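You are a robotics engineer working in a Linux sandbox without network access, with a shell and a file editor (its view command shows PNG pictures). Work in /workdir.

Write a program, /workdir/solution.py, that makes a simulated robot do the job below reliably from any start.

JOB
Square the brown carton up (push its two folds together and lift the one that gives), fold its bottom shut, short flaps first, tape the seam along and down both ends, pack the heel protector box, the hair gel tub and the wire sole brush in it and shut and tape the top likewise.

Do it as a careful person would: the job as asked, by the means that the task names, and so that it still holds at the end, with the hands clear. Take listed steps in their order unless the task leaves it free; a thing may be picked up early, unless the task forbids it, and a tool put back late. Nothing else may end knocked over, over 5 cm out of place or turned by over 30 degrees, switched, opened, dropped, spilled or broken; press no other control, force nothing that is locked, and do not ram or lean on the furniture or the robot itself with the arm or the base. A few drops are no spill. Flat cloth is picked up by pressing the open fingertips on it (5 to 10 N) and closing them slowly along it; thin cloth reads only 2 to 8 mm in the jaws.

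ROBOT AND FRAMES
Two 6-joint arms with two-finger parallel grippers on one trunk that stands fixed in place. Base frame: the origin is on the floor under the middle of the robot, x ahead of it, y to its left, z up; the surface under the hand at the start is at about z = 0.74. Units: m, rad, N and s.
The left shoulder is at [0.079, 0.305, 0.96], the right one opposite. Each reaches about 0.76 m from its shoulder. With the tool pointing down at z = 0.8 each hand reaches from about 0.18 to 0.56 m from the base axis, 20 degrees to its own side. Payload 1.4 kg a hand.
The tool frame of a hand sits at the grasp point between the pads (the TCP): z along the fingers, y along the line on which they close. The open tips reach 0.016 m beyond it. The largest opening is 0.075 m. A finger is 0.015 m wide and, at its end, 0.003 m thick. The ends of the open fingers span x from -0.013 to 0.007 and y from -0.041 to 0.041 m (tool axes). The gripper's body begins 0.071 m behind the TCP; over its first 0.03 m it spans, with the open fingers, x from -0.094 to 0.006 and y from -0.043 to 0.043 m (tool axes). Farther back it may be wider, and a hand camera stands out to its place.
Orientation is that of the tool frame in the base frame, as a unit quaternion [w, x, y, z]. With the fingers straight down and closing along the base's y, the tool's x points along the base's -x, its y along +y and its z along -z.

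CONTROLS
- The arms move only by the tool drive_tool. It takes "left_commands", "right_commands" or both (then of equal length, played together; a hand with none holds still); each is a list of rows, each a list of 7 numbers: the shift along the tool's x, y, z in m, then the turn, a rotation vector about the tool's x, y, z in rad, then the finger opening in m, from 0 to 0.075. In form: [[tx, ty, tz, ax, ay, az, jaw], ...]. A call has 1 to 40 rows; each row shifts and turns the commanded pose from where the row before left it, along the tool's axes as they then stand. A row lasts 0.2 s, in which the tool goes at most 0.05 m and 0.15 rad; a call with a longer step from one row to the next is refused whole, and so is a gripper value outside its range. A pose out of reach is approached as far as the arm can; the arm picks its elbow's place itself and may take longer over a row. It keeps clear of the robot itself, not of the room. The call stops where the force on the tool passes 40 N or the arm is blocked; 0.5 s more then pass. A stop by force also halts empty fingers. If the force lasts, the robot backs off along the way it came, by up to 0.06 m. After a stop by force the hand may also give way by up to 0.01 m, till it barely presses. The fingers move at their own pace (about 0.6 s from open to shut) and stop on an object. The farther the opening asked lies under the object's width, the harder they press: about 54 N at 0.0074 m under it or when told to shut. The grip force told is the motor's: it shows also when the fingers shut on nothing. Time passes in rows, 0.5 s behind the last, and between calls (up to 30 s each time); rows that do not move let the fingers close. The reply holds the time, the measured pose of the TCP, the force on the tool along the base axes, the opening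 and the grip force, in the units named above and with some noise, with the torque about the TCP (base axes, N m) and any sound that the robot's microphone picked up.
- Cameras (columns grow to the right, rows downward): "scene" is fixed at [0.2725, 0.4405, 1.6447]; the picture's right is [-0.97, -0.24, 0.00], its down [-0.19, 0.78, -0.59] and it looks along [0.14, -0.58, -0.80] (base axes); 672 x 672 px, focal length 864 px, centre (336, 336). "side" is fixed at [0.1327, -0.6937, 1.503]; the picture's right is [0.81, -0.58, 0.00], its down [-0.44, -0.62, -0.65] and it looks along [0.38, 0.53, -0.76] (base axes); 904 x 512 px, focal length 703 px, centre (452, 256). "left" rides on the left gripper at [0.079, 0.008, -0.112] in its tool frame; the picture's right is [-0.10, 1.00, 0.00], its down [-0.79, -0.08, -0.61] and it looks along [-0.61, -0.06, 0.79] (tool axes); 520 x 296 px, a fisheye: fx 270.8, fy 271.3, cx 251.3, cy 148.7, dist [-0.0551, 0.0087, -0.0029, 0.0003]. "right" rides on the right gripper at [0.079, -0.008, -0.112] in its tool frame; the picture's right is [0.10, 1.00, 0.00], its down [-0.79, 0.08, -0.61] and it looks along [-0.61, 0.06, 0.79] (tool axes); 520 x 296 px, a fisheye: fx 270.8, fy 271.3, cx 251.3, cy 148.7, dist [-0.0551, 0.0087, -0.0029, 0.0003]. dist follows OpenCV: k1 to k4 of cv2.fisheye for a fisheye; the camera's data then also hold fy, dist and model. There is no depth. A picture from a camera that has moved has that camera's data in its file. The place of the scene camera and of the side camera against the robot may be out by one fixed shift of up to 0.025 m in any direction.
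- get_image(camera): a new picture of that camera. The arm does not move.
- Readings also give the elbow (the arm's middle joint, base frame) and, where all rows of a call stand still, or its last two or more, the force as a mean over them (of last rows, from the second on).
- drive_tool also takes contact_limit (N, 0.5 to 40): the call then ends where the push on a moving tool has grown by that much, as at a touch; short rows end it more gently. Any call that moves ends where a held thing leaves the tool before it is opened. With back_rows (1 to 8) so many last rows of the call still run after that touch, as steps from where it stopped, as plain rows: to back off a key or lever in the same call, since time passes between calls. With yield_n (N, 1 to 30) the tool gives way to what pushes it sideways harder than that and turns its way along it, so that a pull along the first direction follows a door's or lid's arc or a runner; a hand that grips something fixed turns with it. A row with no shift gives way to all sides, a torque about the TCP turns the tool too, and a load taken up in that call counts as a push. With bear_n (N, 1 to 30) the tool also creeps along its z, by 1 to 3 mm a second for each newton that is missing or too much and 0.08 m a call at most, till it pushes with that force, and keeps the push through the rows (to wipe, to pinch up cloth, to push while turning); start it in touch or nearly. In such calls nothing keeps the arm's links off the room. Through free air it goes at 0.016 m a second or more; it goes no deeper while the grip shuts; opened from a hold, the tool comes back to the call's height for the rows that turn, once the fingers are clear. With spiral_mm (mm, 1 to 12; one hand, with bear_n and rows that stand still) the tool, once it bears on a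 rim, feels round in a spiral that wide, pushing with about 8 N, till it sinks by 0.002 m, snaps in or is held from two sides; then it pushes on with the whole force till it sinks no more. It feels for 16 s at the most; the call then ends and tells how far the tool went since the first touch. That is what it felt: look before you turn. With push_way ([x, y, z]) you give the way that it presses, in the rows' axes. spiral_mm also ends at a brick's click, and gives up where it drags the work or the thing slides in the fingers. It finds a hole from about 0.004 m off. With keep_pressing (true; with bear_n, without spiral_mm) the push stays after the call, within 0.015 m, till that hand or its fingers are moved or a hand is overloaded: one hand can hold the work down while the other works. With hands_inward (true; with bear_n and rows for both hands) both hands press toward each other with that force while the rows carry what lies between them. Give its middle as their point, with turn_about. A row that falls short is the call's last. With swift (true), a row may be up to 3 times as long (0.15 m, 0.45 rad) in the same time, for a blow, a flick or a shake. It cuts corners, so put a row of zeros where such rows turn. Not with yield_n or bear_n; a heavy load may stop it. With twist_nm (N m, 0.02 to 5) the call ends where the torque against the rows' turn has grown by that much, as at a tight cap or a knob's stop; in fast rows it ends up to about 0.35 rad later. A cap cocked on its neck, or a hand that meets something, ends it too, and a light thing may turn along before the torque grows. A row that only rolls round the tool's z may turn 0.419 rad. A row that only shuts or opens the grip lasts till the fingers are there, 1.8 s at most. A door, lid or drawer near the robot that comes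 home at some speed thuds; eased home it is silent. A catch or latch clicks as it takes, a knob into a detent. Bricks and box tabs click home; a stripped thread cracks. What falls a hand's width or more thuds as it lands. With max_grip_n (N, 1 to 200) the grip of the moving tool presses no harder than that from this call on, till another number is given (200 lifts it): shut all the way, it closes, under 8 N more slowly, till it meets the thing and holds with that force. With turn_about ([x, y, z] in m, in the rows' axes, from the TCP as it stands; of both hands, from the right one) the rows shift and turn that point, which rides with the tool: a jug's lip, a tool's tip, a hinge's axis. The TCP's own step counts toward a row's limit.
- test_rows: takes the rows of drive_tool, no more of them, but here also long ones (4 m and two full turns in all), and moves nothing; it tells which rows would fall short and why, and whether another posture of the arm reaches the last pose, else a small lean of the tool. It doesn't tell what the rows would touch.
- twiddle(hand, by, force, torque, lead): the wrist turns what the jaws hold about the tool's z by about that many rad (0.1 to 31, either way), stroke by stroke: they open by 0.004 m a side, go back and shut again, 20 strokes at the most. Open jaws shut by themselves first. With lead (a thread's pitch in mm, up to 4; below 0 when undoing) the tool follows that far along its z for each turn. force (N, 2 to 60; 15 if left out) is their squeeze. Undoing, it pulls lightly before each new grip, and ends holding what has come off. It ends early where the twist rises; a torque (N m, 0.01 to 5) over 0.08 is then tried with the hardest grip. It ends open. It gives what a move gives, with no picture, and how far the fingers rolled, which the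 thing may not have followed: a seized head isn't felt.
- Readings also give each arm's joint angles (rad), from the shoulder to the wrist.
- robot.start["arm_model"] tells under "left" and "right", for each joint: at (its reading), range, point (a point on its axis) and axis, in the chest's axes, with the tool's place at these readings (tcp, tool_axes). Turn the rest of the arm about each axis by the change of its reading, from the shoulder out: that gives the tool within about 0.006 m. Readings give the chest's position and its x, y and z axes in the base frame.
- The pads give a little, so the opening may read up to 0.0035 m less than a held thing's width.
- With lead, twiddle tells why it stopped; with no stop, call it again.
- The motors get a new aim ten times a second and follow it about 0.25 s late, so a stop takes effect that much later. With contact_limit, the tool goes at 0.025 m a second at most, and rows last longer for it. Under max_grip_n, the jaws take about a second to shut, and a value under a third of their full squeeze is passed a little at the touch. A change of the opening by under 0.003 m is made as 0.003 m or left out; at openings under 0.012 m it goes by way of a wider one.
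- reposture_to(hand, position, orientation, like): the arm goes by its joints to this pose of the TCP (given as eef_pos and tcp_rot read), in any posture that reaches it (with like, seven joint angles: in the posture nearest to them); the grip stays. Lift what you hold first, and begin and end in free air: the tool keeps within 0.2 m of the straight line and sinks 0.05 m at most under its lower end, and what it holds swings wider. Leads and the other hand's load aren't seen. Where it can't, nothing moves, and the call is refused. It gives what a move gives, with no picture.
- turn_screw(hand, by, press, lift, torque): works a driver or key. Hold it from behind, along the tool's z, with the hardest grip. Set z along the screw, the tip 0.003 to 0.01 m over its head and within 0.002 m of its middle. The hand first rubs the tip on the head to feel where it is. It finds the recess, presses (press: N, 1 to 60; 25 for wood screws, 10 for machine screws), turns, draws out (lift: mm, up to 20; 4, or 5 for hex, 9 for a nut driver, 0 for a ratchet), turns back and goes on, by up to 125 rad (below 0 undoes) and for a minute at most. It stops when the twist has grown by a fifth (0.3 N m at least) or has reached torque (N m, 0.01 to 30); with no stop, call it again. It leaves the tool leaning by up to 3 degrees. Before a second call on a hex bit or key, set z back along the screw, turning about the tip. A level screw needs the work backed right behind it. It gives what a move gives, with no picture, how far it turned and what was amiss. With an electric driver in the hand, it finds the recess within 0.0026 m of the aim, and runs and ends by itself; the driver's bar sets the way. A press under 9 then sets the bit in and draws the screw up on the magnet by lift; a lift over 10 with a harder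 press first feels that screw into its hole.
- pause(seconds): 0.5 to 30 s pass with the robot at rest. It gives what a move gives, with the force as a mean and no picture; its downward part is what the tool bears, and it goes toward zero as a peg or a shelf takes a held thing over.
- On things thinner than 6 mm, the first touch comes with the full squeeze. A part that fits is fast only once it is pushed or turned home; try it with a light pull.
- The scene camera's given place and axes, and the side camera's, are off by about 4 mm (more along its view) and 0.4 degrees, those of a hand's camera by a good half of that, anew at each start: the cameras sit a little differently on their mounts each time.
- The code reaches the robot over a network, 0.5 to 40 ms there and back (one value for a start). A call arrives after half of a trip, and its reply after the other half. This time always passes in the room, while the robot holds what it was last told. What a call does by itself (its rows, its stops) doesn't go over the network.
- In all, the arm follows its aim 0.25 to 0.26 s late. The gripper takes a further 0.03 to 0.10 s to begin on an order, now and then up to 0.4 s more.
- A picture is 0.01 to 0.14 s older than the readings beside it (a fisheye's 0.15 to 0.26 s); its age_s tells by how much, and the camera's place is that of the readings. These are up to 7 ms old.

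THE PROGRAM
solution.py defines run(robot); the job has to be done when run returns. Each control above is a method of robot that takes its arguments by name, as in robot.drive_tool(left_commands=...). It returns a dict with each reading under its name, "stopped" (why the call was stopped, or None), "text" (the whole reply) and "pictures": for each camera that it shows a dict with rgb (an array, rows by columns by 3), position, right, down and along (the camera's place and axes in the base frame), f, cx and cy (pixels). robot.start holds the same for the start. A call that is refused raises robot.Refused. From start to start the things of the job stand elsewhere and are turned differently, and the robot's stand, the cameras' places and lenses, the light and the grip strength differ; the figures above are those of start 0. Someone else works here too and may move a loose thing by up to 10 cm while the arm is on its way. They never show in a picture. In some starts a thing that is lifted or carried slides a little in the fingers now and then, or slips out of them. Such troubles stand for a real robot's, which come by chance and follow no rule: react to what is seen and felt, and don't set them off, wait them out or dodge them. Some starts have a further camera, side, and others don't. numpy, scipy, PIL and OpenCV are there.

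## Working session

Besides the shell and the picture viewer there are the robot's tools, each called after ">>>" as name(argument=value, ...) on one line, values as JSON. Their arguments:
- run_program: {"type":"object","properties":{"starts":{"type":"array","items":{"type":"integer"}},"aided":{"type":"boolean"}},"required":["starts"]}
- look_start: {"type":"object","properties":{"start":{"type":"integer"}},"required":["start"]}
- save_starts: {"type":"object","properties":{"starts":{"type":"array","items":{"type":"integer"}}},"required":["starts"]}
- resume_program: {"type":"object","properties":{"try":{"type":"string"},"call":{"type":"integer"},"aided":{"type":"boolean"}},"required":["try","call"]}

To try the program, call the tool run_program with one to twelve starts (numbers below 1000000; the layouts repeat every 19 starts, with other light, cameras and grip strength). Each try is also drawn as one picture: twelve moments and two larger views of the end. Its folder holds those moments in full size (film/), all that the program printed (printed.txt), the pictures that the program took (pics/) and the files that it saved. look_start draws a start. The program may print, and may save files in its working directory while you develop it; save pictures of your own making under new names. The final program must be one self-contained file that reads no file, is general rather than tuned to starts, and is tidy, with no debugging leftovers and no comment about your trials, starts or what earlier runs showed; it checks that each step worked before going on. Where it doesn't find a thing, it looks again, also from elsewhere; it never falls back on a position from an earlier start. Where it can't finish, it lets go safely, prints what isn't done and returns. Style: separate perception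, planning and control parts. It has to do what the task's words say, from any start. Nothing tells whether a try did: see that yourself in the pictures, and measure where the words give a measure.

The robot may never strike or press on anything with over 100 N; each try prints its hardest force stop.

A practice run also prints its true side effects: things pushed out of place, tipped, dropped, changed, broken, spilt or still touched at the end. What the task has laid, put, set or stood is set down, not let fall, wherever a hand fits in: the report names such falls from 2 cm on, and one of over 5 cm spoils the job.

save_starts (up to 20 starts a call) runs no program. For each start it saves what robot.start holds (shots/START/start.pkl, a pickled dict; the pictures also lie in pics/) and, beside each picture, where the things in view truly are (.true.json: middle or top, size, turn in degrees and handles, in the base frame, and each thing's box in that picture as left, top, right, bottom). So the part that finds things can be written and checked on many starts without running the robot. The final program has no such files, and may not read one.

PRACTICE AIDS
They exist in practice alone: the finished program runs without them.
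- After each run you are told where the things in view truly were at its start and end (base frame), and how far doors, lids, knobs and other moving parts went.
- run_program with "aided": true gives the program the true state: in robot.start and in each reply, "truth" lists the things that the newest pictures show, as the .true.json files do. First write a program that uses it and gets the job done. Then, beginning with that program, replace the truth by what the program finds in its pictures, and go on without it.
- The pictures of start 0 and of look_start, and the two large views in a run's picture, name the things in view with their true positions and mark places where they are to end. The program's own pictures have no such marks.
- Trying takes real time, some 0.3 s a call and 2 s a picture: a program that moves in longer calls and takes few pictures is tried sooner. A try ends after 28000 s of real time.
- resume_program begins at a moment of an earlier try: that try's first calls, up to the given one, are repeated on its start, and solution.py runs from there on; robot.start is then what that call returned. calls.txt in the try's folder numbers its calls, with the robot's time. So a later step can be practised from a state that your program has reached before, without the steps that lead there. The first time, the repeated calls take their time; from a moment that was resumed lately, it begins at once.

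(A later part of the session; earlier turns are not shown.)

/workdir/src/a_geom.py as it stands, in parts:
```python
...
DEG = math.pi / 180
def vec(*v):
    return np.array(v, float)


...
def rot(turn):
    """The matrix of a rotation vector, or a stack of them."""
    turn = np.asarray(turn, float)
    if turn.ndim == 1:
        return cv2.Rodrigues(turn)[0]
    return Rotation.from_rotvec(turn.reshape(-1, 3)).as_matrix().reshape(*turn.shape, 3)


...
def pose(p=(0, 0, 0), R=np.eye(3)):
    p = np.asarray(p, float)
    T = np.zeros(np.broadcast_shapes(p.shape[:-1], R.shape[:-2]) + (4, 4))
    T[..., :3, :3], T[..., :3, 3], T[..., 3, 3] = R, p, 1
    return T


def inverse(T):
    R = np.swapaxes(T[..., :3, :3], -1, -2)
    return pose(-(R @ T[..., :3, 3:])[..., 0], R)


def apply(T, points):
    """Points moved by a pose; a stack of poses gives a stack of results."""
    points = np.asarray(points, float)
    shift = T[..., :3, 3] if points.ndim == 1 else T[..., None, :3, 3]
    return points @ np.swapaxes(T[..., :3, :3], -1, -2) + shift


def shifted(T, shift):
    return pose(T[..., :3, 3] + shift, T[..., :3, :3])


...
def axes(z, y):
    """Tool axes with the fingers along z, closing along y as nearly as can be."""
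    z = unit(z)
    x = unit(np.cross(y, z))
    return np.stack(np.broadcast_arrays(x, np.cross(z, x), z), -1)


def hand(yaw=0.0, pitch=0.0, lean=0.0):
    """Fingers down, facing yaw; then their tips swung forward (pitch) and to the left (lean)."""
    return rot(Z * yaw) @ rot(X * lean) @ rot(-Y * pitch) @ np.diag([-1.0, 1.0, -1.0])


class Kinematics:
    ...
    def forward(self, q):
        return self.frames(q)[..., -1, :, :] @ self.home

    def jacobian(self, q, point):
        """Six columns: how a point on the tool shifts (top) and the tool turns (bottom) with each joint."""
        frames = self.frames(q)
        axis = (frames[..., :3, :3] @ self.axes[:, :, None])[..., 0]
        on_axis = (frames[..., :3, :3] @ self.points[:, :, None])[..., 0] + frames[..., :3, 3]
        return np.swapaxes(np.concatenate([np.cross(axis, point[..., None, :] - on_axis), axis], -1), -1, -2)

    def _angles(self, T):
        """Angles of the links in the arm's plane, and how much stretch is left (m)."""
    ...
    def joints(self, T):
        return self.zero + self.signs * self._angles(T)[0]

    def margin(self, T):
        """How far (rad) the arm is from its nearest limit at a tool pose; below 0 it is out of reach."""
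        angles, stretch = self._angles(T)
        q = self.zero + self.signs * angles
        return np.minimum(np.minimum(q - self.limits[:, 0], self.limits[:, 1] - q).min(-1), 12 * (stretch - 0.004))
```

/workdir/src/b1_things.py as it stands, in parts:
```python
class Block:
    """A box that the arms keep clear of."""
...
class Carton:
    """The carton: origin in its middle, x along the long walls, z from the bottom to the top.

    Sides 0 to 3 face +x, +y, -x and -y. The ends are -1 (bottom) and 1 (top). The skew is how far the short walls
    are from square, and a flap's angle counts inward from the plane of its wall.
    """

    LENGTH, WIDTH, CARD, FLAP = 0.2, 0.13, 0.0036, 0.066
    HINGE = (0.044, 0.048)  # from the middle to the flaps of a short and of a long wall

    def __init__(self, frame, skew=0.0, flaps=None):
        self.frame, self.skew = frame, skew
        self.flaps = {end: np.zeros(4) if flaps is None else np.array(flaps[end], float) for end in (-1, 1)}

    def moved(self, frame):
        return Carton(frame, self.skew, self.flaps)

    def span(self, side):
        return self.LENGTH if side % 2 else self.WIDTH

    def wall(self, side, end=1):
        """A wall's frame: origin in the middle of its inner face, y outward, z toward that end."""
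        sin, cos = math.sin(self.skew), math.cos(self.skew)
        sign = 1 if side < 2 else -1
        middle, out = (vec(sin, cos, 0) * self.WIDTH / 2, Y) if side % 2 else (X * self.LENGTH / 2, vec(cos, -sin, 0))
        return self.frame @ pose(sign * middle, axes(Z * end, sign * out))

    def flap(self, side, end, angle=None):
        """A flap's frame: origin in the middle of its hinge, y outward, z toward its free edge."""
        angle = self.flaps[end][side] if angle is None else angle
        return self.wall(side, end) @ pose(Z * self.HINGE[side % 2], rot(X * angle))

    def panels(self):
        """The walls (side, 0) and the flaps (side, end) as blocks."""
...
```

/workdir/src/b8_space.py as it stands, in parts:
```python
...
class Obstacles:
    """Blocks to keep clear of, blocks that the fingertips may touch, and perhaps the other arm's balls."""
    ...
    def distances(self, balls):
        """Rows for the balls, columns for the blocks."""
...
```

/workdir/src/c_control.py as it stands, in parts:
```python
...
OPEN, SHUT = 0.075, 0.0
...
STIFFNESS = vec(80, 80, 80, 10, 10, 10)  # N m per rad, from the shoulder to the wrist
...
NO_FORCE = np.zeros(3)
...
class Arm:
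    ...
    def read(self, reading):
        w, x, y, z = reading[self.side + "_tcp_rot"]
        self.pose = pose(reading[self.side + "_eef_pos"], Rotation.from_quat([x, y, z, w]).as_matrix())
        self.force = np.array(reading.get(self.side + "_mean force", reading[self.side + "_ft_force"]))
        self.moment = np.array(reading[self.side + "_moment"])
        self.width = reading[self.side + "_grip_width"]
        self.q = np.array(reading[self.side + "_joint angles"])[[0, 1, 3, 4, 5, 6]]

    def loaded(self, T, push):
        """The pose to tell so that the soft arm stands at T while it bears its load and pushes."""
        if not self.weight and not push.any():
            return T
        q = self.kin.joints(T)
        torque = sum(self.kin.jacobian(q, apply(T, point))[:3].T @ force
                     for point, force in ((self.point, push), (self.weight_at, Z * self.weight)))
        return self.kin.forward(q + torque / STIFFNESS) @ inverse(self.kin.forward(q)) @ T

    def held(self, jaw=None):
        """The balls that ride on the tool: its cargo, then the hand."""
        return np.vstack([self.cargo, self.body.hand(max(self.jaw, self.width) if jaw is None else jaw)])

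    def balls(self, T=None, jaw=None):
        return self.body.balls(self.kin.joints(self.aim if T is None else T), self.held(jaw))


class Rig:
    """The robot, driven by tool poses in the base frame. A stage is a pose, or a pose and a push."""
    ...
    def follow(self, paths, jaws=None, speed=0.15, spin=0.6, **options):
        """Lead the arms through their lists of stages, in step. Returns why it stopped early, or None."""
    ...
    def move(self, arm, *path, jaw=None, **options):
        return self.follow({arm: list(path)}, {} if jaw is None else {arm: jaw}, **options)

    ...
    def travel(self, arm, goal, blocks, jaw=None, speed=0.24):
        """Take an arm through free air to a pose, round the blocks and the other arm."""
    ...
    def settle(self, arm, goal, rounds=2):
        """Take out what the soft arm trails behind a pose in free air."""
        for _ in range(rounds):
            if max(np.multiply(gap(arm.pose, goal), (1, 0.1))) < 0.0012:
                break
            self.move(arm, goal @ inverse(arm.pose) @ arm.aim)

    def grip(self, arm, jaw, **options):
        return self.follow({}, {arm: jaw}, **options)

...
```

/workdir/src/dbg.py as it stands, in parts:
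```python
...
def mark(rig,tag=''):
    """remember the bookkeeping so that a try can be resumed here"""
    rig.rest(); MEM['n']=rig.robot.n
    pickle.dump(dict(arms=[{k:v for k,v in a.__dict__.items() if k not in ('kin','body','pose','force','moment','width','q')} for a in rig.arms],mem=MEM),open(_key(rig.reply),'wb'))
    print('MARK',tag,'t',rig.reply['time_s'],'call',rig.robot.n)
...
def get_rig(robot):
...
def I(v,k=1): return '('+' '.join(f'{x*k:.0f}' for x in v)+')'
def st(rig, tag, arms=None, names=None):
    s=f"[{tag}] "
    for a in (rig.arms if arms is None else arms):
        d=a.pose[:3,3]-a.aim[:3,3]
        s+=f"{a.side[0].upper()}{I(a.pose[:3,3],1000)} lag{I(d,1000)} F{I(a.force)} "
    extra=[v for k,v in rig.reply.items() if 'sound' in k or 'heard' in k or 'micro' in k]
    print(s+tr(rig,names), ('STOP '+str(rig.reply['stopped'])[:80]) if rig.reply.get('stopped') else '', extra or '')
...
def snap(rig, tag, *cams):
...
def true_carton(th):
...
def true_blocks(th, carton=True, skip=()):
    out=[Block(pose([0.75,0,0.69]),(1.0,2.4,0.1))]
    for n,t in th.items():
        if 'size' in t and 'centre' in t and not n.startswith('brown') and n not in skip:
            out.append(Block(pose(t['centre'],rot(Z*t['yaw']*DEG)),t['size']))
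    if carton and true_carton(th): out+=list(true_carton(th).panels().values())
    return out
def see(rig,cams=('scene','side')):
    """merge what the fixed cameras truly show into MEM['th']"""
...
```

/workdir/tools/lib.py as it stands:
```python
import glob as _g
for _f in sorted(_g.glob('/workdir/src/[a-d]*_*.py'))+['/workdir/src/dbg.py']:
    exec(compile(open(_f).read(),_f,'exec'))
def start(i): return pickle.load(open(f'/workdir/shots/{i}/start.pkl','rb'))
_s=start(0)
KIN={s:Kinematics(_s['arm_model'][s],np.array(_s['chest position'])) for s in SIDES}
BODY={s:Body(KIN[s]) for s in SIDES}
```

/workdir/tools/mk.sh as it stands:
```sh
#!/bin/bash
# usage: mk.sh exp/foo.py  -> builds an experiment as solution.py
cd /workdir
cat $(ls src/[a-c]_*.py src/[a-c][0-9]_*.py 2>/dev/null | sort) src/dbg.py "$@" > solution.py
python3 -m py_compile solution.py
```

```bash
cd /workdir && python3 - <<'E'
s=open('src/b1_things.py').read()
s=s.replace("HINGE = (0.044, 0.048)","HINGE = (0.0443, 0.0482)")
s=s.replace('''    def span(self, side):''','''    def folded(self, angles):
        """The same carton with some of the flaps at its +z end, by side, at other angles."""
        other = self.moved(self.frame)
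        for side, angle in angles.items():
            other.flaps[1][side] = angle
        return other

    def upright(self):
        """The same carton named so that z points up and x to the robot's right."""
        frame, skew, flaps = self.frame, self.skew, self.flaps
        if frame[2, 2] < 0:
            frame, skew = frame @ pose(R=rot(X * math.pi)), -skew
            flaps = {end: flaps[-end][[0, 3, 2, 1]] for end in (-1, 1)}
        if frame[1, 0] > 0:
            frame, flaps = frame @ pose(R=rot(Z * math.pi)), {end: np.roll(flaps[end], 2) for end in (-1, 1)}
        return Carton(frame, skew, flaps)

    def span(self, side):''')
open('src/b1_things.py','w').write(s)
s=open('src/c_control.py').read()
a=s.index('    def loaded(self, T, push):'); b=s.index('    def held(self')
s=s[:a]+'''    def give(self, T, push):
        """The posture at a pose, and how far its soft joints give way under the load and the push."""
        q = self.kin.joints(T)
        torque = sum((force[..., None, :] @ self.kin.jacobian(q, apply(T, point))[..., :3, :])[..., 0, :]
                     for point, force in ((self.point, push), (self.weight_at, Z * self.weight)))
        return q, torque / STIFFNESS

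    def loaded(self, T, push):
        """The pose to tell so that the soft arm stands at T while it bears its load and pushes."""
        if not self.weight and not push.any():
            return T
        q, give = self.give(T, push)
        return self.kin.forward(q + give) @ inverse(self.kin.forward(q)) @ T

    def margin(self, T, push=NO_FORCE):
        """How far (rad) the arm stays from its limits at a pose, and at the pose that it is told for that."""
        q, give = self.give(T, push)
        return np.minimum(self.kin.margin(T), self.kin.slack(q + give))

'''+s[b:]
open('src/c_control.py','w').write(s)
s=open('src/a_geom.py').read()
a=s.index('    def margin(self, T):')
s=s[:a]+'''    def slack(self, q):
        """How far (rad) a posture is from the nearest joint limit, or from a straight elbow."""
        return np.minimum(np.minimum(q - self.limits[:, 0], self.limits[:, 1] - q).min(-1), q[..., 2] - 0.3)

    def margin(self, T):
        """The slack at a tool pose; below 0 the pose is out of reach."""
        angles, stretch = self._angles(T)
        return np.minimum(self.slack(self.zero + self.signs * angles), 50 * stretch - 0.1)
'''
open('src/a_geom.py','w').write(s)
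E
cat > src/b9_plans.py <<'E'


# =============================================================================
# Planning: how to hold the hand
# =============================================================================

def spread_turns():
    """Tool axes spread evenly over all ways in which the fingers point down or level."""
    out = []
    for slant in np.arange(0, 100, 9) * DEG:
        for heading in np.linspace(0, 2 * math.pi, max(1, round(36 * math.sin(slant))), endpoint=False):
            lean = rot(vec(math.sin(heading), -math.cos(heading), 0) * slant)
            out += [lean @ hand(roll) for roll in np.arange(-180, 180, 15) * DEG]
    return np.array(out)


TURNS = spread_turns()
TIP = vec(-0.003, 0, 0.016)  # the middle of the ends of the fingers


def turns_about(y, slants=np.arange(-90, 91, 5) * DEG):
    """Tool axes for fingers that close along a level line, either way round."""
    return np.concatenate([rot(np.outer(slants, y)) @ axes(-Z, y * sign) for sign in (1, -1)])


def touching(point, normal, turns, jaw=0.0):
    """Tool poses whose fingertips just touch a face over one of its points."""
    proud = np.abs(normal @ turns)[..., :2] @ vec(0.007, jaw / 2 + 0.003)
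    return pose(point + proud[..., None] * normal - turns @ TIP, turns)


class Stage:
    """One moment of a move: the poses to choose from, the push to exert and what stands round the arm."""

    def __init__(self, poses, space, push=np.zeros(3)):
        self.poses, self.space, self.push = poses, space, push


def choose(arm, stages, jaw, cost=0.0, least=0.0):
    """The pick among the stages' poses that leaves most reach and room, as a path; None where there is none."""
    margin = np.min([arm.kin.margin(s.poses) for s in stages], 0)
    able = np.flatnonzero((margin > 0.05) & np.isfinite(cost))
    if not len(able):
        return None
    margin = np.min([arm.margin(s.poses[able], s.push) for s in stages], 0)
    score = np.where(margin > 0.05, 3 * np.minimum(margin, 0.3), -np.inf) - np.broadcast_to(cost, len(stages[0].poses))[able]
    order = np.argsort(-score)[:1200]
    able, score, held = able[order], score[order], arm.held(jaw)
    room = np.min([s.space.room(arm.body.balls(arm.kin.joints(s.poses[able]), held)) for s in stages], 0)
    score = np.where(room >= least, score + 100 * np.minimum(room, 0.015), -np.inf)
    best = int(score.argmax())
    arm.note = (round(float(margin[order][best]), 2), round(float(room[best]), 4), round(float(room.max()), 4))
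    return [(s.poses[able[best]], s.push) for s in stages] if np.isfinite(score[best]) else None
E
cat > exp/close.py <<'E'
RIGHT,FAR,LEFT,NEAR=range(4)
def space(carton, blocks, touched=(), balls=None):
    p=carton.panels()
    return Obstacles(list(blocks)+[b for k,b in p.items() if k not in touched], balls, [p[k] for k in touched])
def plan_fold(arm, carton, blocks, side, angles, along=0.0, radius=0.05, force=lambda a:0.0, balls=None, state=None, jaw=0.0, turns=TURNS, cost=0.0, least=0.0):
    stages=[]
    for i,a in enumerate([angles[0]]+list(angles)):
        c=(state(a) if state else carton).folded({side:a}); F=c.flap(side,1); n=F[:3,1]
        x=along*np.sign(F[:3,0]@(c.frame[:3,0] if side%2 else c.frame[:3,1]))
        p=apply(F,[x,Carton.CARD+(0.02 if i==0 else 0),radius])
        stages.append(Stage(touching(p,n,turns,jaw),space(c,blocks,[(side,1)],None if balls is None else balls[min(i,len(balls)-1)]),-n*force(a)*(i>0)))
        cost=cost+2*np.maximum(0,0.25+turns[:,:,2]@n)/len(angles)
    return choose(arm,stages,jaw,cost,least)
def balls_of(arm,path,jaw=0.0): return [arm.balls(T,jaw) for T,_ in path]
def plan_close(L,R,c,blocks):
    out={}; u,f=c.frame[:3,0],c.frame[:3,1]
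    A=np.array([0,25,50,75,95])*DEG
    both=lambda a: c.folded({LEFT:a,RIGHT:a})
    out['sl']=plan_fold(L,c,blocks,LEFT,A,radius=0.042,state=both,force=lambda a:2*a,cost=1.0*np.maximum(0,0.6-TURNS[:,:,2]@u)); print('sl',L.note,end=' ')
    A2=np.r_[A,120*DEG,145*DEG]
    out['sr']=plan_fold(R,c,blocks,RIGHT,A2,radius=0.048,state=lambda a:c.folded({LEFT:min(a,95*DEG)}),force=lambda a:min(2*a,4),balls=balls_of(L,out['sl'])); print('sr',R.note,end=' ')
    c1=both(93*DEG); turns=turns_about(u)
    top=apply(c.frame,[0,0.008,Carton.HINGE[0]+Carton.CARD])
    c2=c1.folded({NEAR:50*DEG}); T=[(0,1),(2,1)]; lb=balls_of(L,out['sl'])[-1]
    out['hold']=choose(R,[Stage(touching(top+Z*h,Z,turns,OPEN),space(cc,blocks,T,b),-Z*p) for h,cc,b,p in ((0.035,c1,lb,0),(-0.004,c1,lb,4),(-0.004,c2,None,4))],OPEN,0.5*(1+turns[:,2,2])); print('hold',R.note,end=' ')
    rb=balls_of(R,out['hold'],OPEN)
    out['near']=plan_fold(L,c1,blocks,NEAR,np.array([0,20,40,55,75,92])*DEG,along=-0.05,force=lambda a:1+5*a,balls=[rb[1]]*5+[None]); print('near',L.note,end=' ')
    c3=c1.folded({NEAR:90*DEG})
    out['far']=plan_fold(R,c3,blocks,FAR,np.array([0,20,40,55,75,92])*DEG,along=0.03,force=lambda a:1+5*a,balls=balls_of(L,out['near'])[-1:]); print('far',R.note)
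    return out
E
cat > tmp/t.py <<'E'
exec(open('/workdir/tools/lib.py').read()); exec(open('/workdir/exp/close.py').read())
import time
class Rb: start=start(0)
rig=Rig(Rb); L,R=rig.arms; print(len(TURNS))
TAB=[Block(pose([0.75,0,0.69]),(1.0,2.4,0.1))]
for z in (0.8545,0.792):
  for x,y,yaw in ((.42,-.2,-90),(.42,-.2,-65),(.38,-.2,-65),(.42,-.1,-65),(.42,-.1,-90),(.42,0,-75)):
    c=Carton(pose([x,y,z],rot(Z*yaw*DEG)))
    if z<0.8: c.flaps[-1][:]=90*DEG
    print(z,x,y,yaw,end=': '); t=time.time()
    try: plan_close(L,R,c,TAB)
    except TypeError as e: print('FAIL')
print(time.time()-t)
E
python3 tmp/t.py
```

```text
6792
0.8545 0.42 -0.2 -90: sl (0.43, 0.0165, 0.0259) sr (0.31, 0.012, 0.0162) hold (0.39, -0.0054, -0.0051) FAIL
0.8545 0.42 -0.2 -65: sl (1.04, 0.0203, 0.0257) sr (0.27, 0.008, 0.0091) hold (0.39, -0.0045, -0.0041) FAIL
0.8545 0.38 -0.2 -65: sl (0.74, 0.016, 0.0257) sr (0.28, 0.014, 0.014) hold (0.34, -0.0037, -0.0024) FAIL
0.8545 0.42 -0.1 -65: sl (0.65, 0.0195, 0.0256) sr (0.41, 0.008, 0.0136) hold (0.31, -0.0048, -0.0046) FAIL
0.8545 0.42 -0.1 -90: sl (0.49, 0.0236, 0.0259) sr (0.2, 0.0155, 0.0155) hold (0.42, -0.0056, -0.0054) FAIL
0.8545 0.42 0 -75: sl (0.78, 0.0171, 0.0259) sr (0.18, 0.0163, 0.0163) hold (0.42, -0.0079, -0.0066) FAIL
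0.792 0.42 -0.2 -90: sl (0.54, 0.021, 0.0259) sr (0.34, 0.0155, 0.0161) hold (0.38, -0.0058, -0.0039) FAIL
0.792 0.42 -0.2 -65: sl (0.83, 0.0211, 0.0257) sr (0.51, 0.008, 0.0128) hold (0.38, -0.0058, -0.0031) FAIL
0.792 0.38 -0.2 -65: sl (0.71, 0.0211, 0.0257) sr (0.57, 0.008, 0.0128) hold (0.46, -0.0058, -0.0031) FAIL
0.792 0.42 -0.1 -65: sl (0.56, 0.0209, 0.0257) sr (0.34, 0.0128, 0.0158) hold (0.41, -0.0042, -0.0035) FAIL
0.792 0.42 -0.1 -90: sl (0.87, 0.0259, 0.0259) sr (0.43, 0.0155, 0.0155) hold (0.41, -0.0203, -0.0093) FAIL
0.792 0.42 0 -75: sl (0.69, 0.0178, 0.0259) sr (0.42, 0.0163, 0.0163) hold (0.35, -0.0051, -0.0048) FAIL
0.5928089618682861
```

```bash
cd /workdir && cat >> src/dbg.py <<'E'
def why(arm,stages,jaw,k=3):
    """which stage, ball and block bind the best reachable candidates"""
    m=np.min([arm.margin(s.poses,s.push) for s in stages],0); ok=np.flatnonzero(m>0.05)
    if not len(ok): print('no reach; best',m.max(),[round(float(arm.margin(s.poses,s.push).max()),2) for s in stages]); return
    B=[arm.body.balls(arm.kin.joints(s.poses[ok]),arm.held(jaw)) for s in stages]
    room=np.array([s.space.room(b) for s,b in zip(stages,B)])
    for j in np.argsort(-room.min(0))[:k]:
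        i=room[:,j].argmin(); d=stages[i].space.distances(B[i][j]); w=np.unravel_index(d.argmin(),d.shape)
        print(' z',I(stages[i].poses[ok[j]][:3,2],100),'x',I(stages[i].poses[ok[j]][:3,0],100),'rooms',I(room[:,j],1000),'ball,block',int(w[0]),int(w[1]),I([d.min()],1000))
E
python3 - <<'E'
s=open('/workdir/exp/close.py').read()
s=s.replace("radius=0.042,state=both","radius=0.036,state=both")
s=s.replace("turns=turns_about(u)\n","turns=turns_about(u); off=np.repeat([-0.02,-0.01,0,0.01],len(turns)); turns=np.tile(turns,(4,1,1))\n")
s=s.replace("top=apply(c.frame,[0,0.008,Carton.HINGE[0]+Carton.CARD])","top=apply(c.frame,[0,0,Carton.HINGE[0]+Carton.CARD])+np.outer(off,f)")
s=s.replace("out['hold']=choose(R,[Stage","stg=([Stage").replace(",OPEN,0.5*(1+turns[:,2,2])); print('hold',R.note,end=' ')","); out['hold']=choose(R,stg,OPEN,0.5*(1+turns[:,2,2])); print('hold',R.note,end=' ')\n    if out['hold'] is None: why(R,stg,OPEN,1)")
s=s.replace("(-0.004,c1,lb,4),(-0.004,c2,None,4)","(0,c1,lb,4),(0,c2,None,4)")
open('/workdir/exp/close.py','w').write(s)
E
python3 tmp/t.py
```

```text
6792
0.8545 0.42 -0.2 -90: sl (1.05, 0.0168, 0.0235) sr (0.31, 0.012, 0.0162) hold (0.39, 0.003, 0.003) near (1.27, 0.0085, 0.0085) far (0.42, 0.0085, 0.0085)
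0.8545 0.42 -0.2 -65: sl (1.17, 0.0236, 0.0236) sr (0.27, 0.008, 0.0091) hold (0.32, -0.0132, -0.0056)  z (0 0 -100) x (-91 -42 0) rooms (-6 -1 -1) ball,block 31 5 (27)
FAIL
0.8545 0.38 -0.2 -65: sl (1.09, 0.0206, 0.0236) sr (0.33, 0.008, 0.0128) hold (0.33, 0.0022, 0.0022) near (1.02, 0.0084, 0.0084) far (0.31, 0.0068, 0.0082)
0.8545 0.42 -0.1 -65: sl (0.57, 0.0159, 0.0236) sr (0.41, 0.008, 0.014) hold (0.31, 0.003, 0.003) near (0.78, 0.0085, 0.0085) far (0.33, 0.0082, 0.0082)
0.8545 0.42 -0.1 -90: sl (0.53, 0.0162, 0.0249) sr (0.2, 0.0155, 0.0161) hold (0.29, 0.0032, 0.0032) near (0.89, 0.0085, 0.0085) far (0.36, 0.0088, 0.0088)
0.8545 0.42 0 -75: sl (0.67, 0.0161, 0.0248) sr (0.18, 0.0163, 0.0163) hold (0.41, 0.0006, 0.0007) near (0.31, 0.0051, 0.0051) far (0.31, 0.0075, 0.0085)
0.792 0.42 -0.2 -90: sl (0.75, 0.0232, 0.0235) sr (0.34, 0.0155, 0.0155) hold (0.44, -0.0132, -0.0023)  z (-9 -0 -100) x (-100 -0 9) rooms (-2 -1 -1) ball,block 30 5 (23)
FAIL
0.792 0.42 -0.2 -65: sl (0.75, 0.0159, 0.0236) sr (0.43, 0.014, 0.014) hold (0.63, 0.003, 0.003) near (0.9, 0.0085, 0.0085) far (0.24, 0.0083, 0.0083)
0.792 0.38 -0.2 -65: sl (0.98, 0.0163, 0.0236) sr (0.57, 0.008, 0.0128) hold (0.51, -0.0065, -0.0045)  z (8 4 -100) x (-90 -42 -9) rooms (-4 1 -2) ball,block 25 5 (40)
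FAIL
0.792 0.42 -0.1 -65: sl (0.6, 0.0173, 0.0236) sr (0.34, 0.0128, 0.0158) hold (0.55, 0.0034, 0.0034) near (0.78, 0.0085, 0.0085) far (0.31, 0.0069, 0.0086)
0.792 0.42 -0.1 -90: sl (0.4, 0.0163, 0.0249) sr (0.43, 0.0155, 0.0161) hold (0.4, 0.0016, 0.0016) near (0.74, 0.0085, 0.0085) far (0.52, 0.0088, 0.0093)
0.792 0.42 0 -75: sl (0.63, 0.02, 0.0248) sr (0.42, 0.0163, 0.0163) hold (0.34, 0.0017, 0.002) near (0.58, 0.0085, 0.0085) far (0.3, 0.0089, 0.0089)
1.07077956199646
```

```bash
cd /workdir && python3 - <<'E'
s=open('/workdir/exp/close.py').read()
s=s[:s.index('def plan_close')]+'''def plan_hold(R,c,blocks):
    u,f=c.frame[:3,0],c.frame[:3,1]
    c1=c.folded({LEFT:93*DEG,RIGHT:93*DEG}); turns=turns_about(u); off=np.repeat([-0.02,-0.01,0,0.01],len(turns)); turns=np.tile(turns,(4,1,1))
    top=apply(c.frame,[0,0,Carton.HINGE[0]+Carton.CARD])+np.outer(off,f)
    c2=c1.folded({NEAR:45*DEG}); T=[(0,1),(2,1)]
    stg=[Stage(touching(top+Z*h,Z,turns,OPEN),space(cc,blocks,T),-Z*p) for h,cc,p in ((0.04,c1,0),(0,c1,4),(0,c2,4))]
    out=choose(R,stg,OPEN,0.5*(1+turns[:,2,2])); print('hold',R.note,end=' ')
    if out is None: why(R,stg,OPEN,1)
    return out
def plan_long(L,R,c,blocks,hold):
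    c1=c.folded({LEFT:93*DEG,RIGHT:93*DEG}); rb=balls_of(R,hold,OPEN)
    near=plan_fold(L,c1,blocks,NEAR,np.array([0,15,30,45,60,75,90])*DEG,along=-0.05,force=lambda a:1+5*a,balls=[rb[1]]*5+[None]); print('near',L.note,end=' ')
    c3=c1.folded({NEAR:90*DEG})
    far=plan_fold(R,c3,blocks,FAR,np.array([0,15,30,45,60,75,90])*DEG,along=0.03,force=lambda a:1+5*a,balls=balls_of(L,near)[-1:]); print('far',R.note)
    return near,far
def plan_seam(L,c,blocks,x=-0.055,jaw=0.05,push=16):
    c=c.folded(dict.fromkeys(range(4),90*DEG)); f=c.frame[:3,1]
    turns=np.concatenate([turns_about(rot(Z*a*DEG)@f) for a in range(-40,41,10)])
    top=apply(c.frame,[x,0,Carton.HINGE[1]+Carton.CARD])
    stg=[Stage(touching(top,Z,turns,jaw),space(c,blocks,[(k,1) for k in range(4)]),-Z*push)]
    return choose(L,stg,jaw,1-np.abs(turns[:,:,1]@f)+2*np.abs(turns[:,:,2]@c.frame[:3,0]-0.65))
'''
open('/workdir/exp/close.py','w').write(s)
E
cat > exp/h1.py <<'E'
def run(robot):
    rig=get_rig(robot); L,R=rig.arms
    th=see(rig); c=true_carton(th).upright(); B=true_blocks(th,False); A=lambda c: B+list(c.panels().values())
    hold=plan_hold(R,c,B); near,far=plan_long(L,R,c,B,hold)
    rig.travel(L,near[0][0],A(c),jaw=SHUT)
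    rig.travel(R,hold[0][0],A(c),jaw=OPEN); rig.settle(R,hold[0][0]); snap(rig,'over','right')
    d=R.aim[:3,3]-hold[0][0][:3,3]
    rig.move(R,(shifted(hold[1][0],d-Z*0.003),-Z*5),speed=0.04); st(rig,'hold',[R]); snap(rig,'hold','right')
    rig.move(L,*near[1:5],speed=0.05); st(rig,'near45')
    rig.move(R,shifted(hold[0][0],Z*0.05),speed=0.1)
    rig.move(L,*near[5:],speed=0.05); st(rig,'near90',[L])
    c=true_carton(see(rig)).upright(); near2,far=plan_long(L,R,c,B,hold)
    rig.travel(R,far[0][0],A(c),jaw=SHUT)
    rig.move(R,*far[1:5],speed=0.05); st(rig,'far45',[R])
    rig.move(R,*far[5:],speed=0.05); st(rig,'far90')
    mark(rig); snap(rig,'shut','scene','side')
E
cat > tmp/t.py <<'E'
exec(open('/workdir/tools/lib.py').read()); exec(open('/workdir/exp/close.py').read())
class Rb: start=start(15)
rig=Rig(Rb); L,R=rig.arms
TAB=[Block(pose([0.75,0,0.69]),(1.0,2.4,0.1))]
c=Carton(pose([.487,-.1,.8545],rot(Z*-66*DEG)))
hold=plan_hold(R,c,TAB); near,far=plan_long(L,R,c,TAB,hold)
s=plan_seam(L,c,TAB); print(L.note)
for p in (hold,near,far,s): print(p[0][0][:3,2],p[0][0][:3,0])
E
python3 tmp/t.py; tools/mk.sh exp/close.py exp/h1.py
```

```text
hold (0.23, 0.0108, 0.0108) near (0.88, 0.0101, 0.0101) far (0.34, 0.0092, 0.0092)
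(0.82, 0.0345, 0.0348)
[ 0.2364  0.1053 -0.9659] [-0.8824 -0.3929 -0.2588]
[ 0.7901 -0.1739 -0.5878] [-0.5638  0.1703 -0.8082]
[ 0.3665  0.4595 -0.809 ] [-0.7552 -0.361  -0.5472]
[ 0.2614 -0.5872 -0.766 ] [-0.3116  0.6998 -0.6428]
```

>>> resume_program(try="022_start15", call=126, aided=true)

```text
start 15: the program crashed; ended at 167 s after 14 calls; force stops 0; side effects: carton front bottom is still touched; picture: runs/024_start15/film.png
truly, at the start (base frame, m): brown carton middle [0.442, -0.12, 0.742], turned -86.0 degrees; heel protector box middle [0.568, 0.175, 0.764], turned 72.0 degrees; brown carton inside top [0.4, -0.123, 0.808], turned -86.0 degrees; hair gel tub middle [0.475, 0.141, 0.766], turned 69.0 degrees; wire sole brush middle [0.416, 0.207, 0.761], turned 66.0 degrees; brown carton left bottom flap middle [0.362, -0.09, 0.748], turned to 0.0 degrees (shut 90.0, open 0.0); brown carton front bottom flap middle [0.361, -0.125, 0.742], turned to 0.0 degrees (shut 90.0, open 0.0); brown carton left wall middle [0.44, -0.085, 0.748], turned to 2.0 degrees (shut 90.0, open 0.0); goods board middle [0.492, 0.177, 0.744], turned 69.0 degrees; brown carton back bottom flap middle [0.369, -0.255, 0.75], turned to 0.0 degrees (shut 90.0, open 0.0); brown carton right bottom flap middle [0.375, -0.29, 0.744], turned to -0.0 degrees (shut 90.0, open 0.0); brown carton back wall middle [0.45, -0.25, 0.75], turned to 178.0 degrees (shut 90.0, open 0.0); brown carton left top flap middle [0.517, -0.08, 0.748], turned to 0.0 degrees (shut 90.0, open 0.0); brown carton front top flap middle [0.523, -0.115, 0.742], turned to 0.0 degrees (shut 90.0, open 0.0); brown carton right wall middle [0.452, -0.285, 0.744], turned to 2.0 degrees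 (shut 90.0, open 0.0); brown carton back top flap middle [0.531, -0.245, 0.75], turned to 0.0 degrees (shut 90.0, open 0.0)
truly, at the end (base frame, m): brown carton middle [0.449, -0.095, 0.854], turned -85.0 degrees; heel protector box middle [0.568, 0.175, 0.764], turned 72.0 degrees; brown carton inside top [0.516, -0.089, 0.896], turned -85.0 degrees; hair gel tub middle [0.479, 0.206, 0.774], turned 96.0 degrees; wire sole brush middle [0.416, 0.207, 0.761], turned 66.0 degrees; brown carton front bottom flap middle [0.45, -0.095, 0.935], turned to 2.3 degrees (shut 90.0, open 0.0); brown carton left wall middle [0.508, 0.009, 0.854], turned to 87.3 degrees (shut 90.0, open 0.0); brown carton left bottom flap middle [0.509, -0.023, 0.904], turned to 80.8 degrees (shut 90.0, open 0.0); brown carton back bottom flap middle [0.584, -0.09, 0.935], turned to -1.4 degrees (shut 90.0, open 0.0); brown carton right bottom flap middle [0.523, -0.161, 0.905], turned to 77.7 degrees (shut 90.0, open 0.0); brown carton front top flap middle [0.449, -0.095, 0.773], turned to 0.4 degrees (shut 90.0, open 0.0); brown carton left top flap middle [0.508, 0.009, 0.777], turned to -0.3 degrees (shut 90.0, open 0.0); brown carton back wall middle [0.583, -0.09, 0.854], turned to 92.7 degrees (shut 90.0, open 0.0); brown carton right wall middle [0.524, -0.194, 0.854], turned to 87.3 degrees (shut 90.0, open 0.0); brown carton back top flap middle [0.582, -0.09, 0.773], turned to 1.4 degrees (shut 90.0, open 0.0); brown carton right top flap middle [0.524, -0.194, 0.777], turned to 0.0 degrees (shut 90.0, open 0.0)
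truly, parts that move: brown carton left bottom flap turns from 90 (shut) to 0 (open) degrees: 0 at the start, 0 to 100.9 on the way, 80.8 at the end; brown carton front bottom flap turns from 90 (shut) to 0 (open) degrees: 0 at the start, -1.4 to 2.3 on the way, 2.3 at the end; brown carton left wall turns from 90 (shut) to 0 (open) degrees: 2 at the start, 2 to 87.6 on the way, 87.3 at the end; brown carton back bottom flap turns from 90 (shut) to 0 (open) degrees: 0 at the start, -1.4 to 0 on the way, -1.4 at the end; brown carton right bottom flap turns from 90 (shut) to 0 (open) degrees: -0 at the start, -0 to 101.1 on the way, 77.7 at the end; brown carton back wall turns from 90 (shut) to 0 (open) degrees: 178 at the start, 92.4 to 178 on the way, 92.7 at the end; brown carton left top flap turns from 90 (shut) to 0 (open) degrees: 0 at the start, -0.3 to 0 on the way, -0.3 at the end; brown carton front top flap turns from 90 (shut) to 0 (open) degrees: 0 at the start, 0 to 1.1 on the way, 0.4 at the end
resume at [150.9      0.4397  -0.0439   0.9842   0.4981  -0.1725   0.9826] nearest 0.00026457513110644565
hold (0.23, 0.0107, 0.0107) near (1.07, 0.0099, 0.0099) far (0.33, 0.0091, 0.0091)
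[hold] R(486 -100 906) lag(-4 -0 -8) F(-3 -0 1) box(487 -100 854) yaw-66 up(-0 -0 -100)|W 87 87|b 101 101 -1 -1|t -0 0 1 0  
[near45] L(420 -39 932) lag(-1 20 -17) F(-2 2 2) R(490 -97 905) lag(0 2 -9) F(1 -1 2) box(509 -95 854) yaw-82 up(-0 -0 -100)|W 88 88|b 100 101 2 -1|t -0 0 1 0  
!!MARGIN right -0.479
   TEXT right hand out of reach, approached as far as the arm can: row 6 (row 6: joint 4 at its end (1 is at the shoulder); short by 0.02 m and 0.0 rad)
[near90] L(409 -25 870) lag(-30 26 -48) F(1 -1 2) box(516 -93 854) yaw-85 up(0 0 -100)|W 87 87|b 81 78 2 -1|t -0 0 0 1  
near (1.08, -0.0113, -0.0091) Traceback (most recent call last):
  File "<frozen runpy>", line 203, in _run_module_as_main
  File "<frozen runpy>", line 88, in _run_code
  File "solution.py", line 840, in run
    c=true_carton(see(rig)).upright(); near2,far=plan_long(L,R,c,B,hold)
                                                 ~~~~~~~~~^^^^^^^^^^^^^^
  File "solution.py", line 821, in plan_long
    far=plan_fold(R,c3,blocks,FAR,np.array([0,15,30,45,60,75,90])*DEG,along=0.03,force=lambda a:1+5*a,balls=balls_of(L,near)[-1:]); print('far',R.note)
                                                                                                            ~~~~~~~~^^^^^^^^
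  File "solution.py", line 807, in balls_of
    def balls_of(arm,path,jaw=0.0): return [arm.balls(T,jaw) for T,_ in path]
                                                                        ^^^^
TypeError: 'NoneType' object is not iterable
```

```bash
cd /workdir && python3 - <<'E'
s=open('/workdir/exp/close.py').read()
s=s.replace("for h,cc,p in ((0.04,c1,0),(0,c1,4),(0,c2,4))]","for h,cc,p in ((0.04,c1,0),(-0.002,c1,0),(-0.018,c2,2))]")
s=s.replace("T=[(0,1),(2,1)]\n","T=[(0,1),(2,1)]\n    def space(cc,blocks,T): return Obstacles(blocks+[b for k,b in cc.panels().items() if k not in T])\n")
s=s.replace("[rb[1]]*5+[None]","[rb[2]]*5+[None]")
s=s.replace("off=np.repeat([-0.02,-0.01,0,0.01],len(turns)); turns=np.tile(turns,(4,1,1))","off=np.repeat([-0.02,-0.01,0,0.01],len(turns)); turns=np.tile(turns,(4,1,1))")
s=s.replace("along=-0.05,force=lambda a:1+5*a","along=-0.04,force=lambda a:3+2*a").replace("along=0.03,force=lambda a:1+5*a","along=0.03,force=lambda a:3+2*a")
open('/workdir/exp/close.py','w').write(s)
E
cat > exp/h1.py <<'E'
def run(robot):
    rig=get_rig(robot); L,R=rig.arms
    th=see(rig); c=true_carton(th).upright(); B=true_blocks(th,False); A=lambda c: B+list(c.panels().values())
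    hold=plan_hold(R,c,B); near,far=plan_long(L,R,c,B,hold)
    rig.travel(L,near[0][0],A(c),jaw=SHUT)
    rig.travel(R,hold[0][0],A(c),jaw=0.04)
    rig.move(R,hold[1],speed=0.05); rig.grip(R,OPEN,max_grip_n=25); st(rig,'wedge',[R]); print(R.width,rig.reply['right_gripper_force'])
    rig.move(R,hold[2],speed=0.04); st(rig,'hold',[R]); print(R.width); snap(rig,'hold','right')
    for k in (1,2,3,4):
        rig.move(L,near[k],speed=0.05); st(rig,f'near{k}')
    mark(rig)
    rig.grip(R,0.04); rig.move(R,hold[0],speed=0.1); st(rig,'out',[L])
    rig.move(L,*near[5:],speed=0.05); st(rig,'near90',[L])
    mark(rig)
E
python3 tmp/t.py; tools/mk.sh exp/close.py exp/h1.py
```

```text
hold (0.43, 0.0017, 0.0017) near (0.38, 0.003, 0.0034) far (0.34, 0.0092, 0.0092)
(0.82, 0.0345, 0.0348)
[ 0.3125  0.1391 -0.9397] [-0.8585 -0.3822 -0.342 ]
[ 0.9877  0.     -0.1564] [-0.1106 -0.7071 -0.6984]
[ 0.3665  0.4595 -0.809 ] [-0.7552 -0.361  -0.5472]
[ 0.2614 -0.5872 -0.766 ] [-0.3116  0.6998 -0.6428]
```

>>> resume_program(try="022_start15", call=126, aided=true)

```text
start 15: the program ran to its end; ended at 172 s after 17 calls; force stops 0; side effects: none; picture: runs/025_start15/film.png
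truly, at the start (base frame, m): brown carton middle [0.442, -0.12, 0.742], turned -86.0 degrees; heel protector box middle [0.568, 0.175, 0.764], turned 72.0 degrees; brown carton inside top [0.4, -0.123, 0.808], turned -86.0 degrees; hair gel tub middle [0.475, 0.141, 0.766], turned 69.0 degrees; wire sole brush middle [0.416, 0.207, 0.761], turned 66.0 degrees; brown carton left bottom flap middle [0.362, -0.09, 0.748], turned to 0.0 degrees (shut 90.0, open 0.0); brown carton front bottom flap middle [0.361, -0.125, 0.742], turned to 0.0 degrees (shut 90.0, open 0.0); brown carton left wall middle [0.44, -0.085, 0.748], turned to 2.0 degrees (shut 90.0, open 0.0); goods board middle [0.492, 0.177, 0.744], turned 69.0 degrees; brown carton back bottom flap middle [0.369, -0.255, 0.75], turned to 0.0 degrees (shut 90.0, open 0.0); brown carton right bottom flap middle [0.375, -0.29, 0.744], turned to -0.0 degrees (shut 90.0, open 0.0); brown carton back wall middle [0.45, -0.25, 0.75], turned to 178.0 degrees (shut 90.0, open 0.0); brown carton left top flap middle [0.517, -0.08, 0.748], turned to 0.0 degrees (shut 90.0, open 0.0); brown carton front top flap middle [0.523, -0.115, 0.742], turned to 0.0 degrees (shut 90.0, open 0.0); brown carton right wall middle [0.452, -0.285, 0.744], turned to 2.0 degrees (shut 90.0, open 0.0); brown carton back top flap middle [0.531, -0.245, 0.75], turned to 0.0 degrees (shut 90.0, open 0.0)
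truly, at the end (base frame, m): brown carton middle [0.465, -0.104, 0.854], turned -76.0 degrees; heel protector box middle [0.568, 0.175, 0.764], turned 72.0 degrees; brown carton inside top [0.53, -0.087, 0.896], turned -76.0 degrees; hair gel tub middle [0.479, 0.206, 0.774], turned 96.0 degrees; wire sole brush middle [0.416, 0.207, 0.761], turned 66.0 degrees; brown carton front bottom flap middle [0.466, -0.104, 0.935], turned to 0.6 degrees (shut 90.0, open 0.0); brown carton left bottom flap middle [0.512, -0.022, 0.908], turned to 72.1 degrees (shut 90.0, open 0.0); brown carton left wall middle [0.506, 0.009, 0.854], turned to 87.8 degrees (shut 90.0, open 0.0); brown carton right bottom flap middle [0.549, -0.158, 0.908], turned to 72.4 degrees (shut 90.0, open 0.0); brown carton front top flap middle [0.465, -0.104, 0.773], turned to -1.0 degrees (shut 90.0, open 0.0); brown carton back bottom flap middle [0.597, -0.075, 0.935], turned to -1.3 degrees (shut 90.0, open 0.0); brown carton left top flap middle [0.506, 0.009, 0.777], turned to -0.3 degrees (shut 90.0, open 0.0); brown carton back wall middle [0.596, -0.076, 0.854], turned to 92.2 degrees (shut 90.0, open 0.0); brown carton right wall middle [0.556, -0.188, 0.854], turned to 87.8 degrees (shut 90.0, open 0.0); brown carton back top flap middle [0.595, -0.076, 0.773], turned to 1.8 degrees (shut 90.0, open 0.0); brown carton right top flap middle [0.556, -0.188, 0.777], turned to 0.0 degrees (shut 90.0, open 0.0)
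truly, parts that move: brown carton left bottom flap turns from 90 (shut) to 0 (open) degrees: 0 at the start, 0 to 80.9 on the way, 72.1 at the end; brown carton front bottom flap turns from 90 (shut) to 0 (open) degrees: 0 at the start, -1.4 to 6.6 on the way, 0.6 at the end; brown carton left wall turns from 90 (shut) to 0 (open) degrees: 2 at the start, 2 to 89.4 on the way, 87.8 at the end; brown carton back bottom flap turns from 90 (shut) to 0 (open) degrees: 0 at the start, -1.4 to 0 on the way, -1.3 at the end; brown carton right bottom flap turns from 90 (shut) to 0 (open) degrees: -0 at the start, -0 to 77.8 on the way, 72.4 at the end; brown carton back wall turns from 90 (shut) to 0 (open) degrees: 178 at the start, 90.6 to 178 on the way, 92.2 at the end; brown carton left top flap turns from 90 (shut) to 0 (open) degrees: 0 at the start, -0.3 to 0 on the way, -0.3 at the end; brown carton front top flap turns from 90 (shut) to 0 (open) degrees: 0 at the start, -2.1 to 1.1 on the way, -1 at the end
resume at [150.9      0.4397  -0.0439   0.9842   0.4981  -0.1725   0.9826] nearest 0.00026457513110644565
hold (0.43, 0.0016, 0.003) near (0.32, 0.0033, 0.0038) far (0.33, 0.0091, 0.0091)
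[wedge] R(492 -97 932) lag(3 2 16) F(0 0 2) box(489 -97 854) yaw-66 up(0 0 -100)|W 87 87|b 64 61 -1 -1|t -0 0 -1 2  
0.0748 0.1
[hold] R(493 -97 929) lag(4 3 28) F(-0 1 10) box(490 -97 854) yaw-66 up(0 0 -100)|W 87 87|b 67 64 -1 -1|t -0 0 -2 3  
0.0727
[near1] L(393 -82 952) lag(4 8 3) F(-2 2 0) R(494 -95 929) lag(5 4 28) F(-1 -0 11) box(491 -96 854) yaw-66 up(0 0 -100)|W 87 87|b 67 63 1 -1|t -0 0 -2 4  
[near2] L(403 -80 952) lag(2 4 3) F(-3 1 -1) R(501 -94 930) lag(12 6 29) F(-1 -1 9) box(499 -94 854) yaw-66 up(-1 -0 -100)|W 88 88|b 66 62 2 -1|t -0 0 -2 9  
[near3] L(409 -80 951) lag(-2 0 5) F(-4 -2 2) R(504 -93 929) lag(16 6 29) F(1 0 8) box(502 -94 853) yaw-65 up(-1 -0 -100)|W 88 88|b 66 62 4 -1|t -0 0 -2 11  
[near4] L(416 -81 950) lag(-5 -5 9) F(-6 1 2) R(509 -92 929) lag(20 7 29) F(0 0 6) box(507 -94 853) yaw-64 up(-1 -1 -100)|W 89 89|b 66 62 7 -1|t -0 0 -2 13  
MARK  t 165.8 call 63
[out] L(423 -68 933) lag(3 8 -8) F(-1 -0 2) box(521 -94 854) yaw-74 up(0 0 -100)|W 88 88|b 72 72 -0 -1|t -0 0 -1 1  
[near90] L(432 -54 872) lag(-8 13 -38) F(-0 0 -3) box(531 -90 854) yaw-76 up(-0 -0 -100)|W 88 88|b 72 72 1 -1|t -0 0 -1 2  
MARK  t 171.9 call 67
```

```bash
cd /workdir && cat >> exp/close.py <<'E'
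def plan_crease(arm,c,blocks,side,depth=0.03):
    W=c.wall(side); n=W[:3,1]; f=c.frame[:3,1]
    turns=turns_about(n); off=np.repeat([-0.04,-0.03,-0.02,-0.01,0,0.01],len(turns)); turns=np.tile(turns,(6,1,1))
    cc=c.folded({side:120*DEG}); sp=Obstacles(blocks+[b for k,b in cc.panels().items() if k not in ((side,1),(side,0))])
    at=lambda inward,h: pose(apply(W,[0,-inward,Carton.HINGE[0]+h])+np.outer(off,f)-turns@TIP,turns)
    out=choose(arm,[Stage(at(*k),sp) for k in ((0.014,0.055),(0.014,-depth),(0.0,-depth))],0.055,0.3*(1+turns[:,2,2])); print('crease',arm.note,end=' ')
    return out
def plan_both_long(L,R,c,blocks,A=np.array([0,15,30,45,60,75,90])*DEG):
    both=lambda a: c.folded({NEAR:a,FAR:a,LEFT:90*DEG,RIGHT:90*DEG}); force=lambda a: 3+2*a
    far=plan_fold(R,c,blocks,FAR,A,state=both,radius=0.045,force=force); print('far',R.note,end=' ')
    near=plan_fold(L,c,blocks,NEAR,A,state=both,radius=0.045,force=force,balls=balls_of(R,far),least=-0.01); print('near',L.note)
    return near,far
E
cat > exp/h1.py <<'E'
def run(robot):
    rig=get_rig(robot); L,R=rig.arms
    th=see(rig); c=true_carton(th).upright(); B=true_blocks(th,False); A=lambda c: B+list(c.panels().values())
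    rig.travel(L,pose([0.36,0.2,1.03],hand(-0.5,0.6)),A(c),jaw=SHUT)
    for side in (LEFT,RIGHT):
        p=plan_crease(R,c,B,side)
        rig.travel(R,p[0][0],A(c),jaw=0.055)
        rig.move(R,(p[1][0],-Z*3),speed=0.06); st(rig,'down',[R])
        rig.move(R,p[2],jaw=SHUT,speed=0.03,max_grip_n=30); st(rig,'pinch',[R]); print(R.width)
        rig.move(R,shifted(p[1][0],Z*0.01),p[0],jaw=0.045,speed=0.06)
        c=true_carton(see(rig)).upright(); st(rig,'out',[R])
    mark(rig)
    near,far=plan_both_long(L,R,c,B)
    rig.travel(R,far[0][0],A(c),jaw=SHUT); rig.travel(L,near[0][0],A(c),jaw=SHUT)
    for k in (1,3,5,7):
        rig.follow({L:near[k-1:k+1],R:far[k-1:k+1]},speed=0.05); st(rig,f'long{k}')
    mark(rig)
E
cat > tmp/t.py <<'E'
exec(open('/workdir/tools/lib.py').read()); exec(open('/workdir/exp/close.py').read())
class Rb: start=start(15)
rig=Rig(Rb); L,R=rig.arms
TAB=[Block(pose([0.75,0,0.69]),(1.0,2.4,0.1))]
for z in (0.8545,0.792):
  for x,y,yaw in ((.487,-.1,-66),(.42,-.2,-90),(.42,-.2,-65),(.42,-.1,-90),(.42,0,-75)):
    c=Carton(pose([x,y,z],rot(Z*yaw*DEG))).folded({0:1.4,2:1.4})
    if z<0.8: c.flaps[-1][:]=90*DEG
    plan_crease(R,c,TAB,LEFT); plan_crease(R,c,TAB,RIGHT); plan_both_long(L,R,c,TAB)
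E
python3 tmp/t.py; tools/mk.sh exp/close.py exp/h1.py
```

```text
crease (0.38, 0.0164, 0.0164) crease (0.4, 0.0164, 0.0164) far (0.26, 0.0119, 0.012) near (0.77, 0.0057, 0.0057)
crease (0.51, 0.0164, 0.0164) crease (0.6, 0.0164, 0.0164) far (0.34, 0.0136, 0.0143) near (0.68, 0.0144, 0.0144)
crease (0.6, 0.0164, 0.0164) crease (0.54, 0.0164, 0.0164) far (0.34, 0.0134, 0.0143) near (0.7, 0.0005, 0.0005)
crease (0.34, 0.0164, 0.0164) crease (0.57, 0.0164, 0.0164) far (0.31, 0.0134, 0.0144) near (0.75, 0.0155, 0.0156)
crease (0.28, 0.0123, 0.0123) crease (0.49, 0.0164, 0.0164) far (0.37, 0.0123, 0.0123) near (0.51, 0.0103, 0.0103)
crease (0.64, 0.0164, 0.0164) crease (0.65, 0.0164, 0.0164) far (0.34, 0.0118, 0.0122) near (0.38, 0.0096, 0.0096)
crease (0.75, 0.0164, 0.0164) crease (0.85, 0.0164, 0.0164) far (0.29, 0.0144, 0.0149) near (1.07, 0.0156, 0.0179)
crease (0.84, 0.0164, 0.0164) crease (0.78, 0.0164, 0.0164) far (0.32, 0.0141, 0.0144) near (0.63, 0.009, 0.009)
crease (0.59, 0.0164, 0.0164) crease (0.81, 0.0164, 0.0164) far (0.43, 0.0144, 0.0149) near (0.66, 0.0166, 0.018)
crease (0.44, 0.0164, 0.0164) crease (0.73, 0.0164, 0.0164) far (0.37, 0.012, 0.0125) near (0.51, 0.0109, 0.0109)
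```

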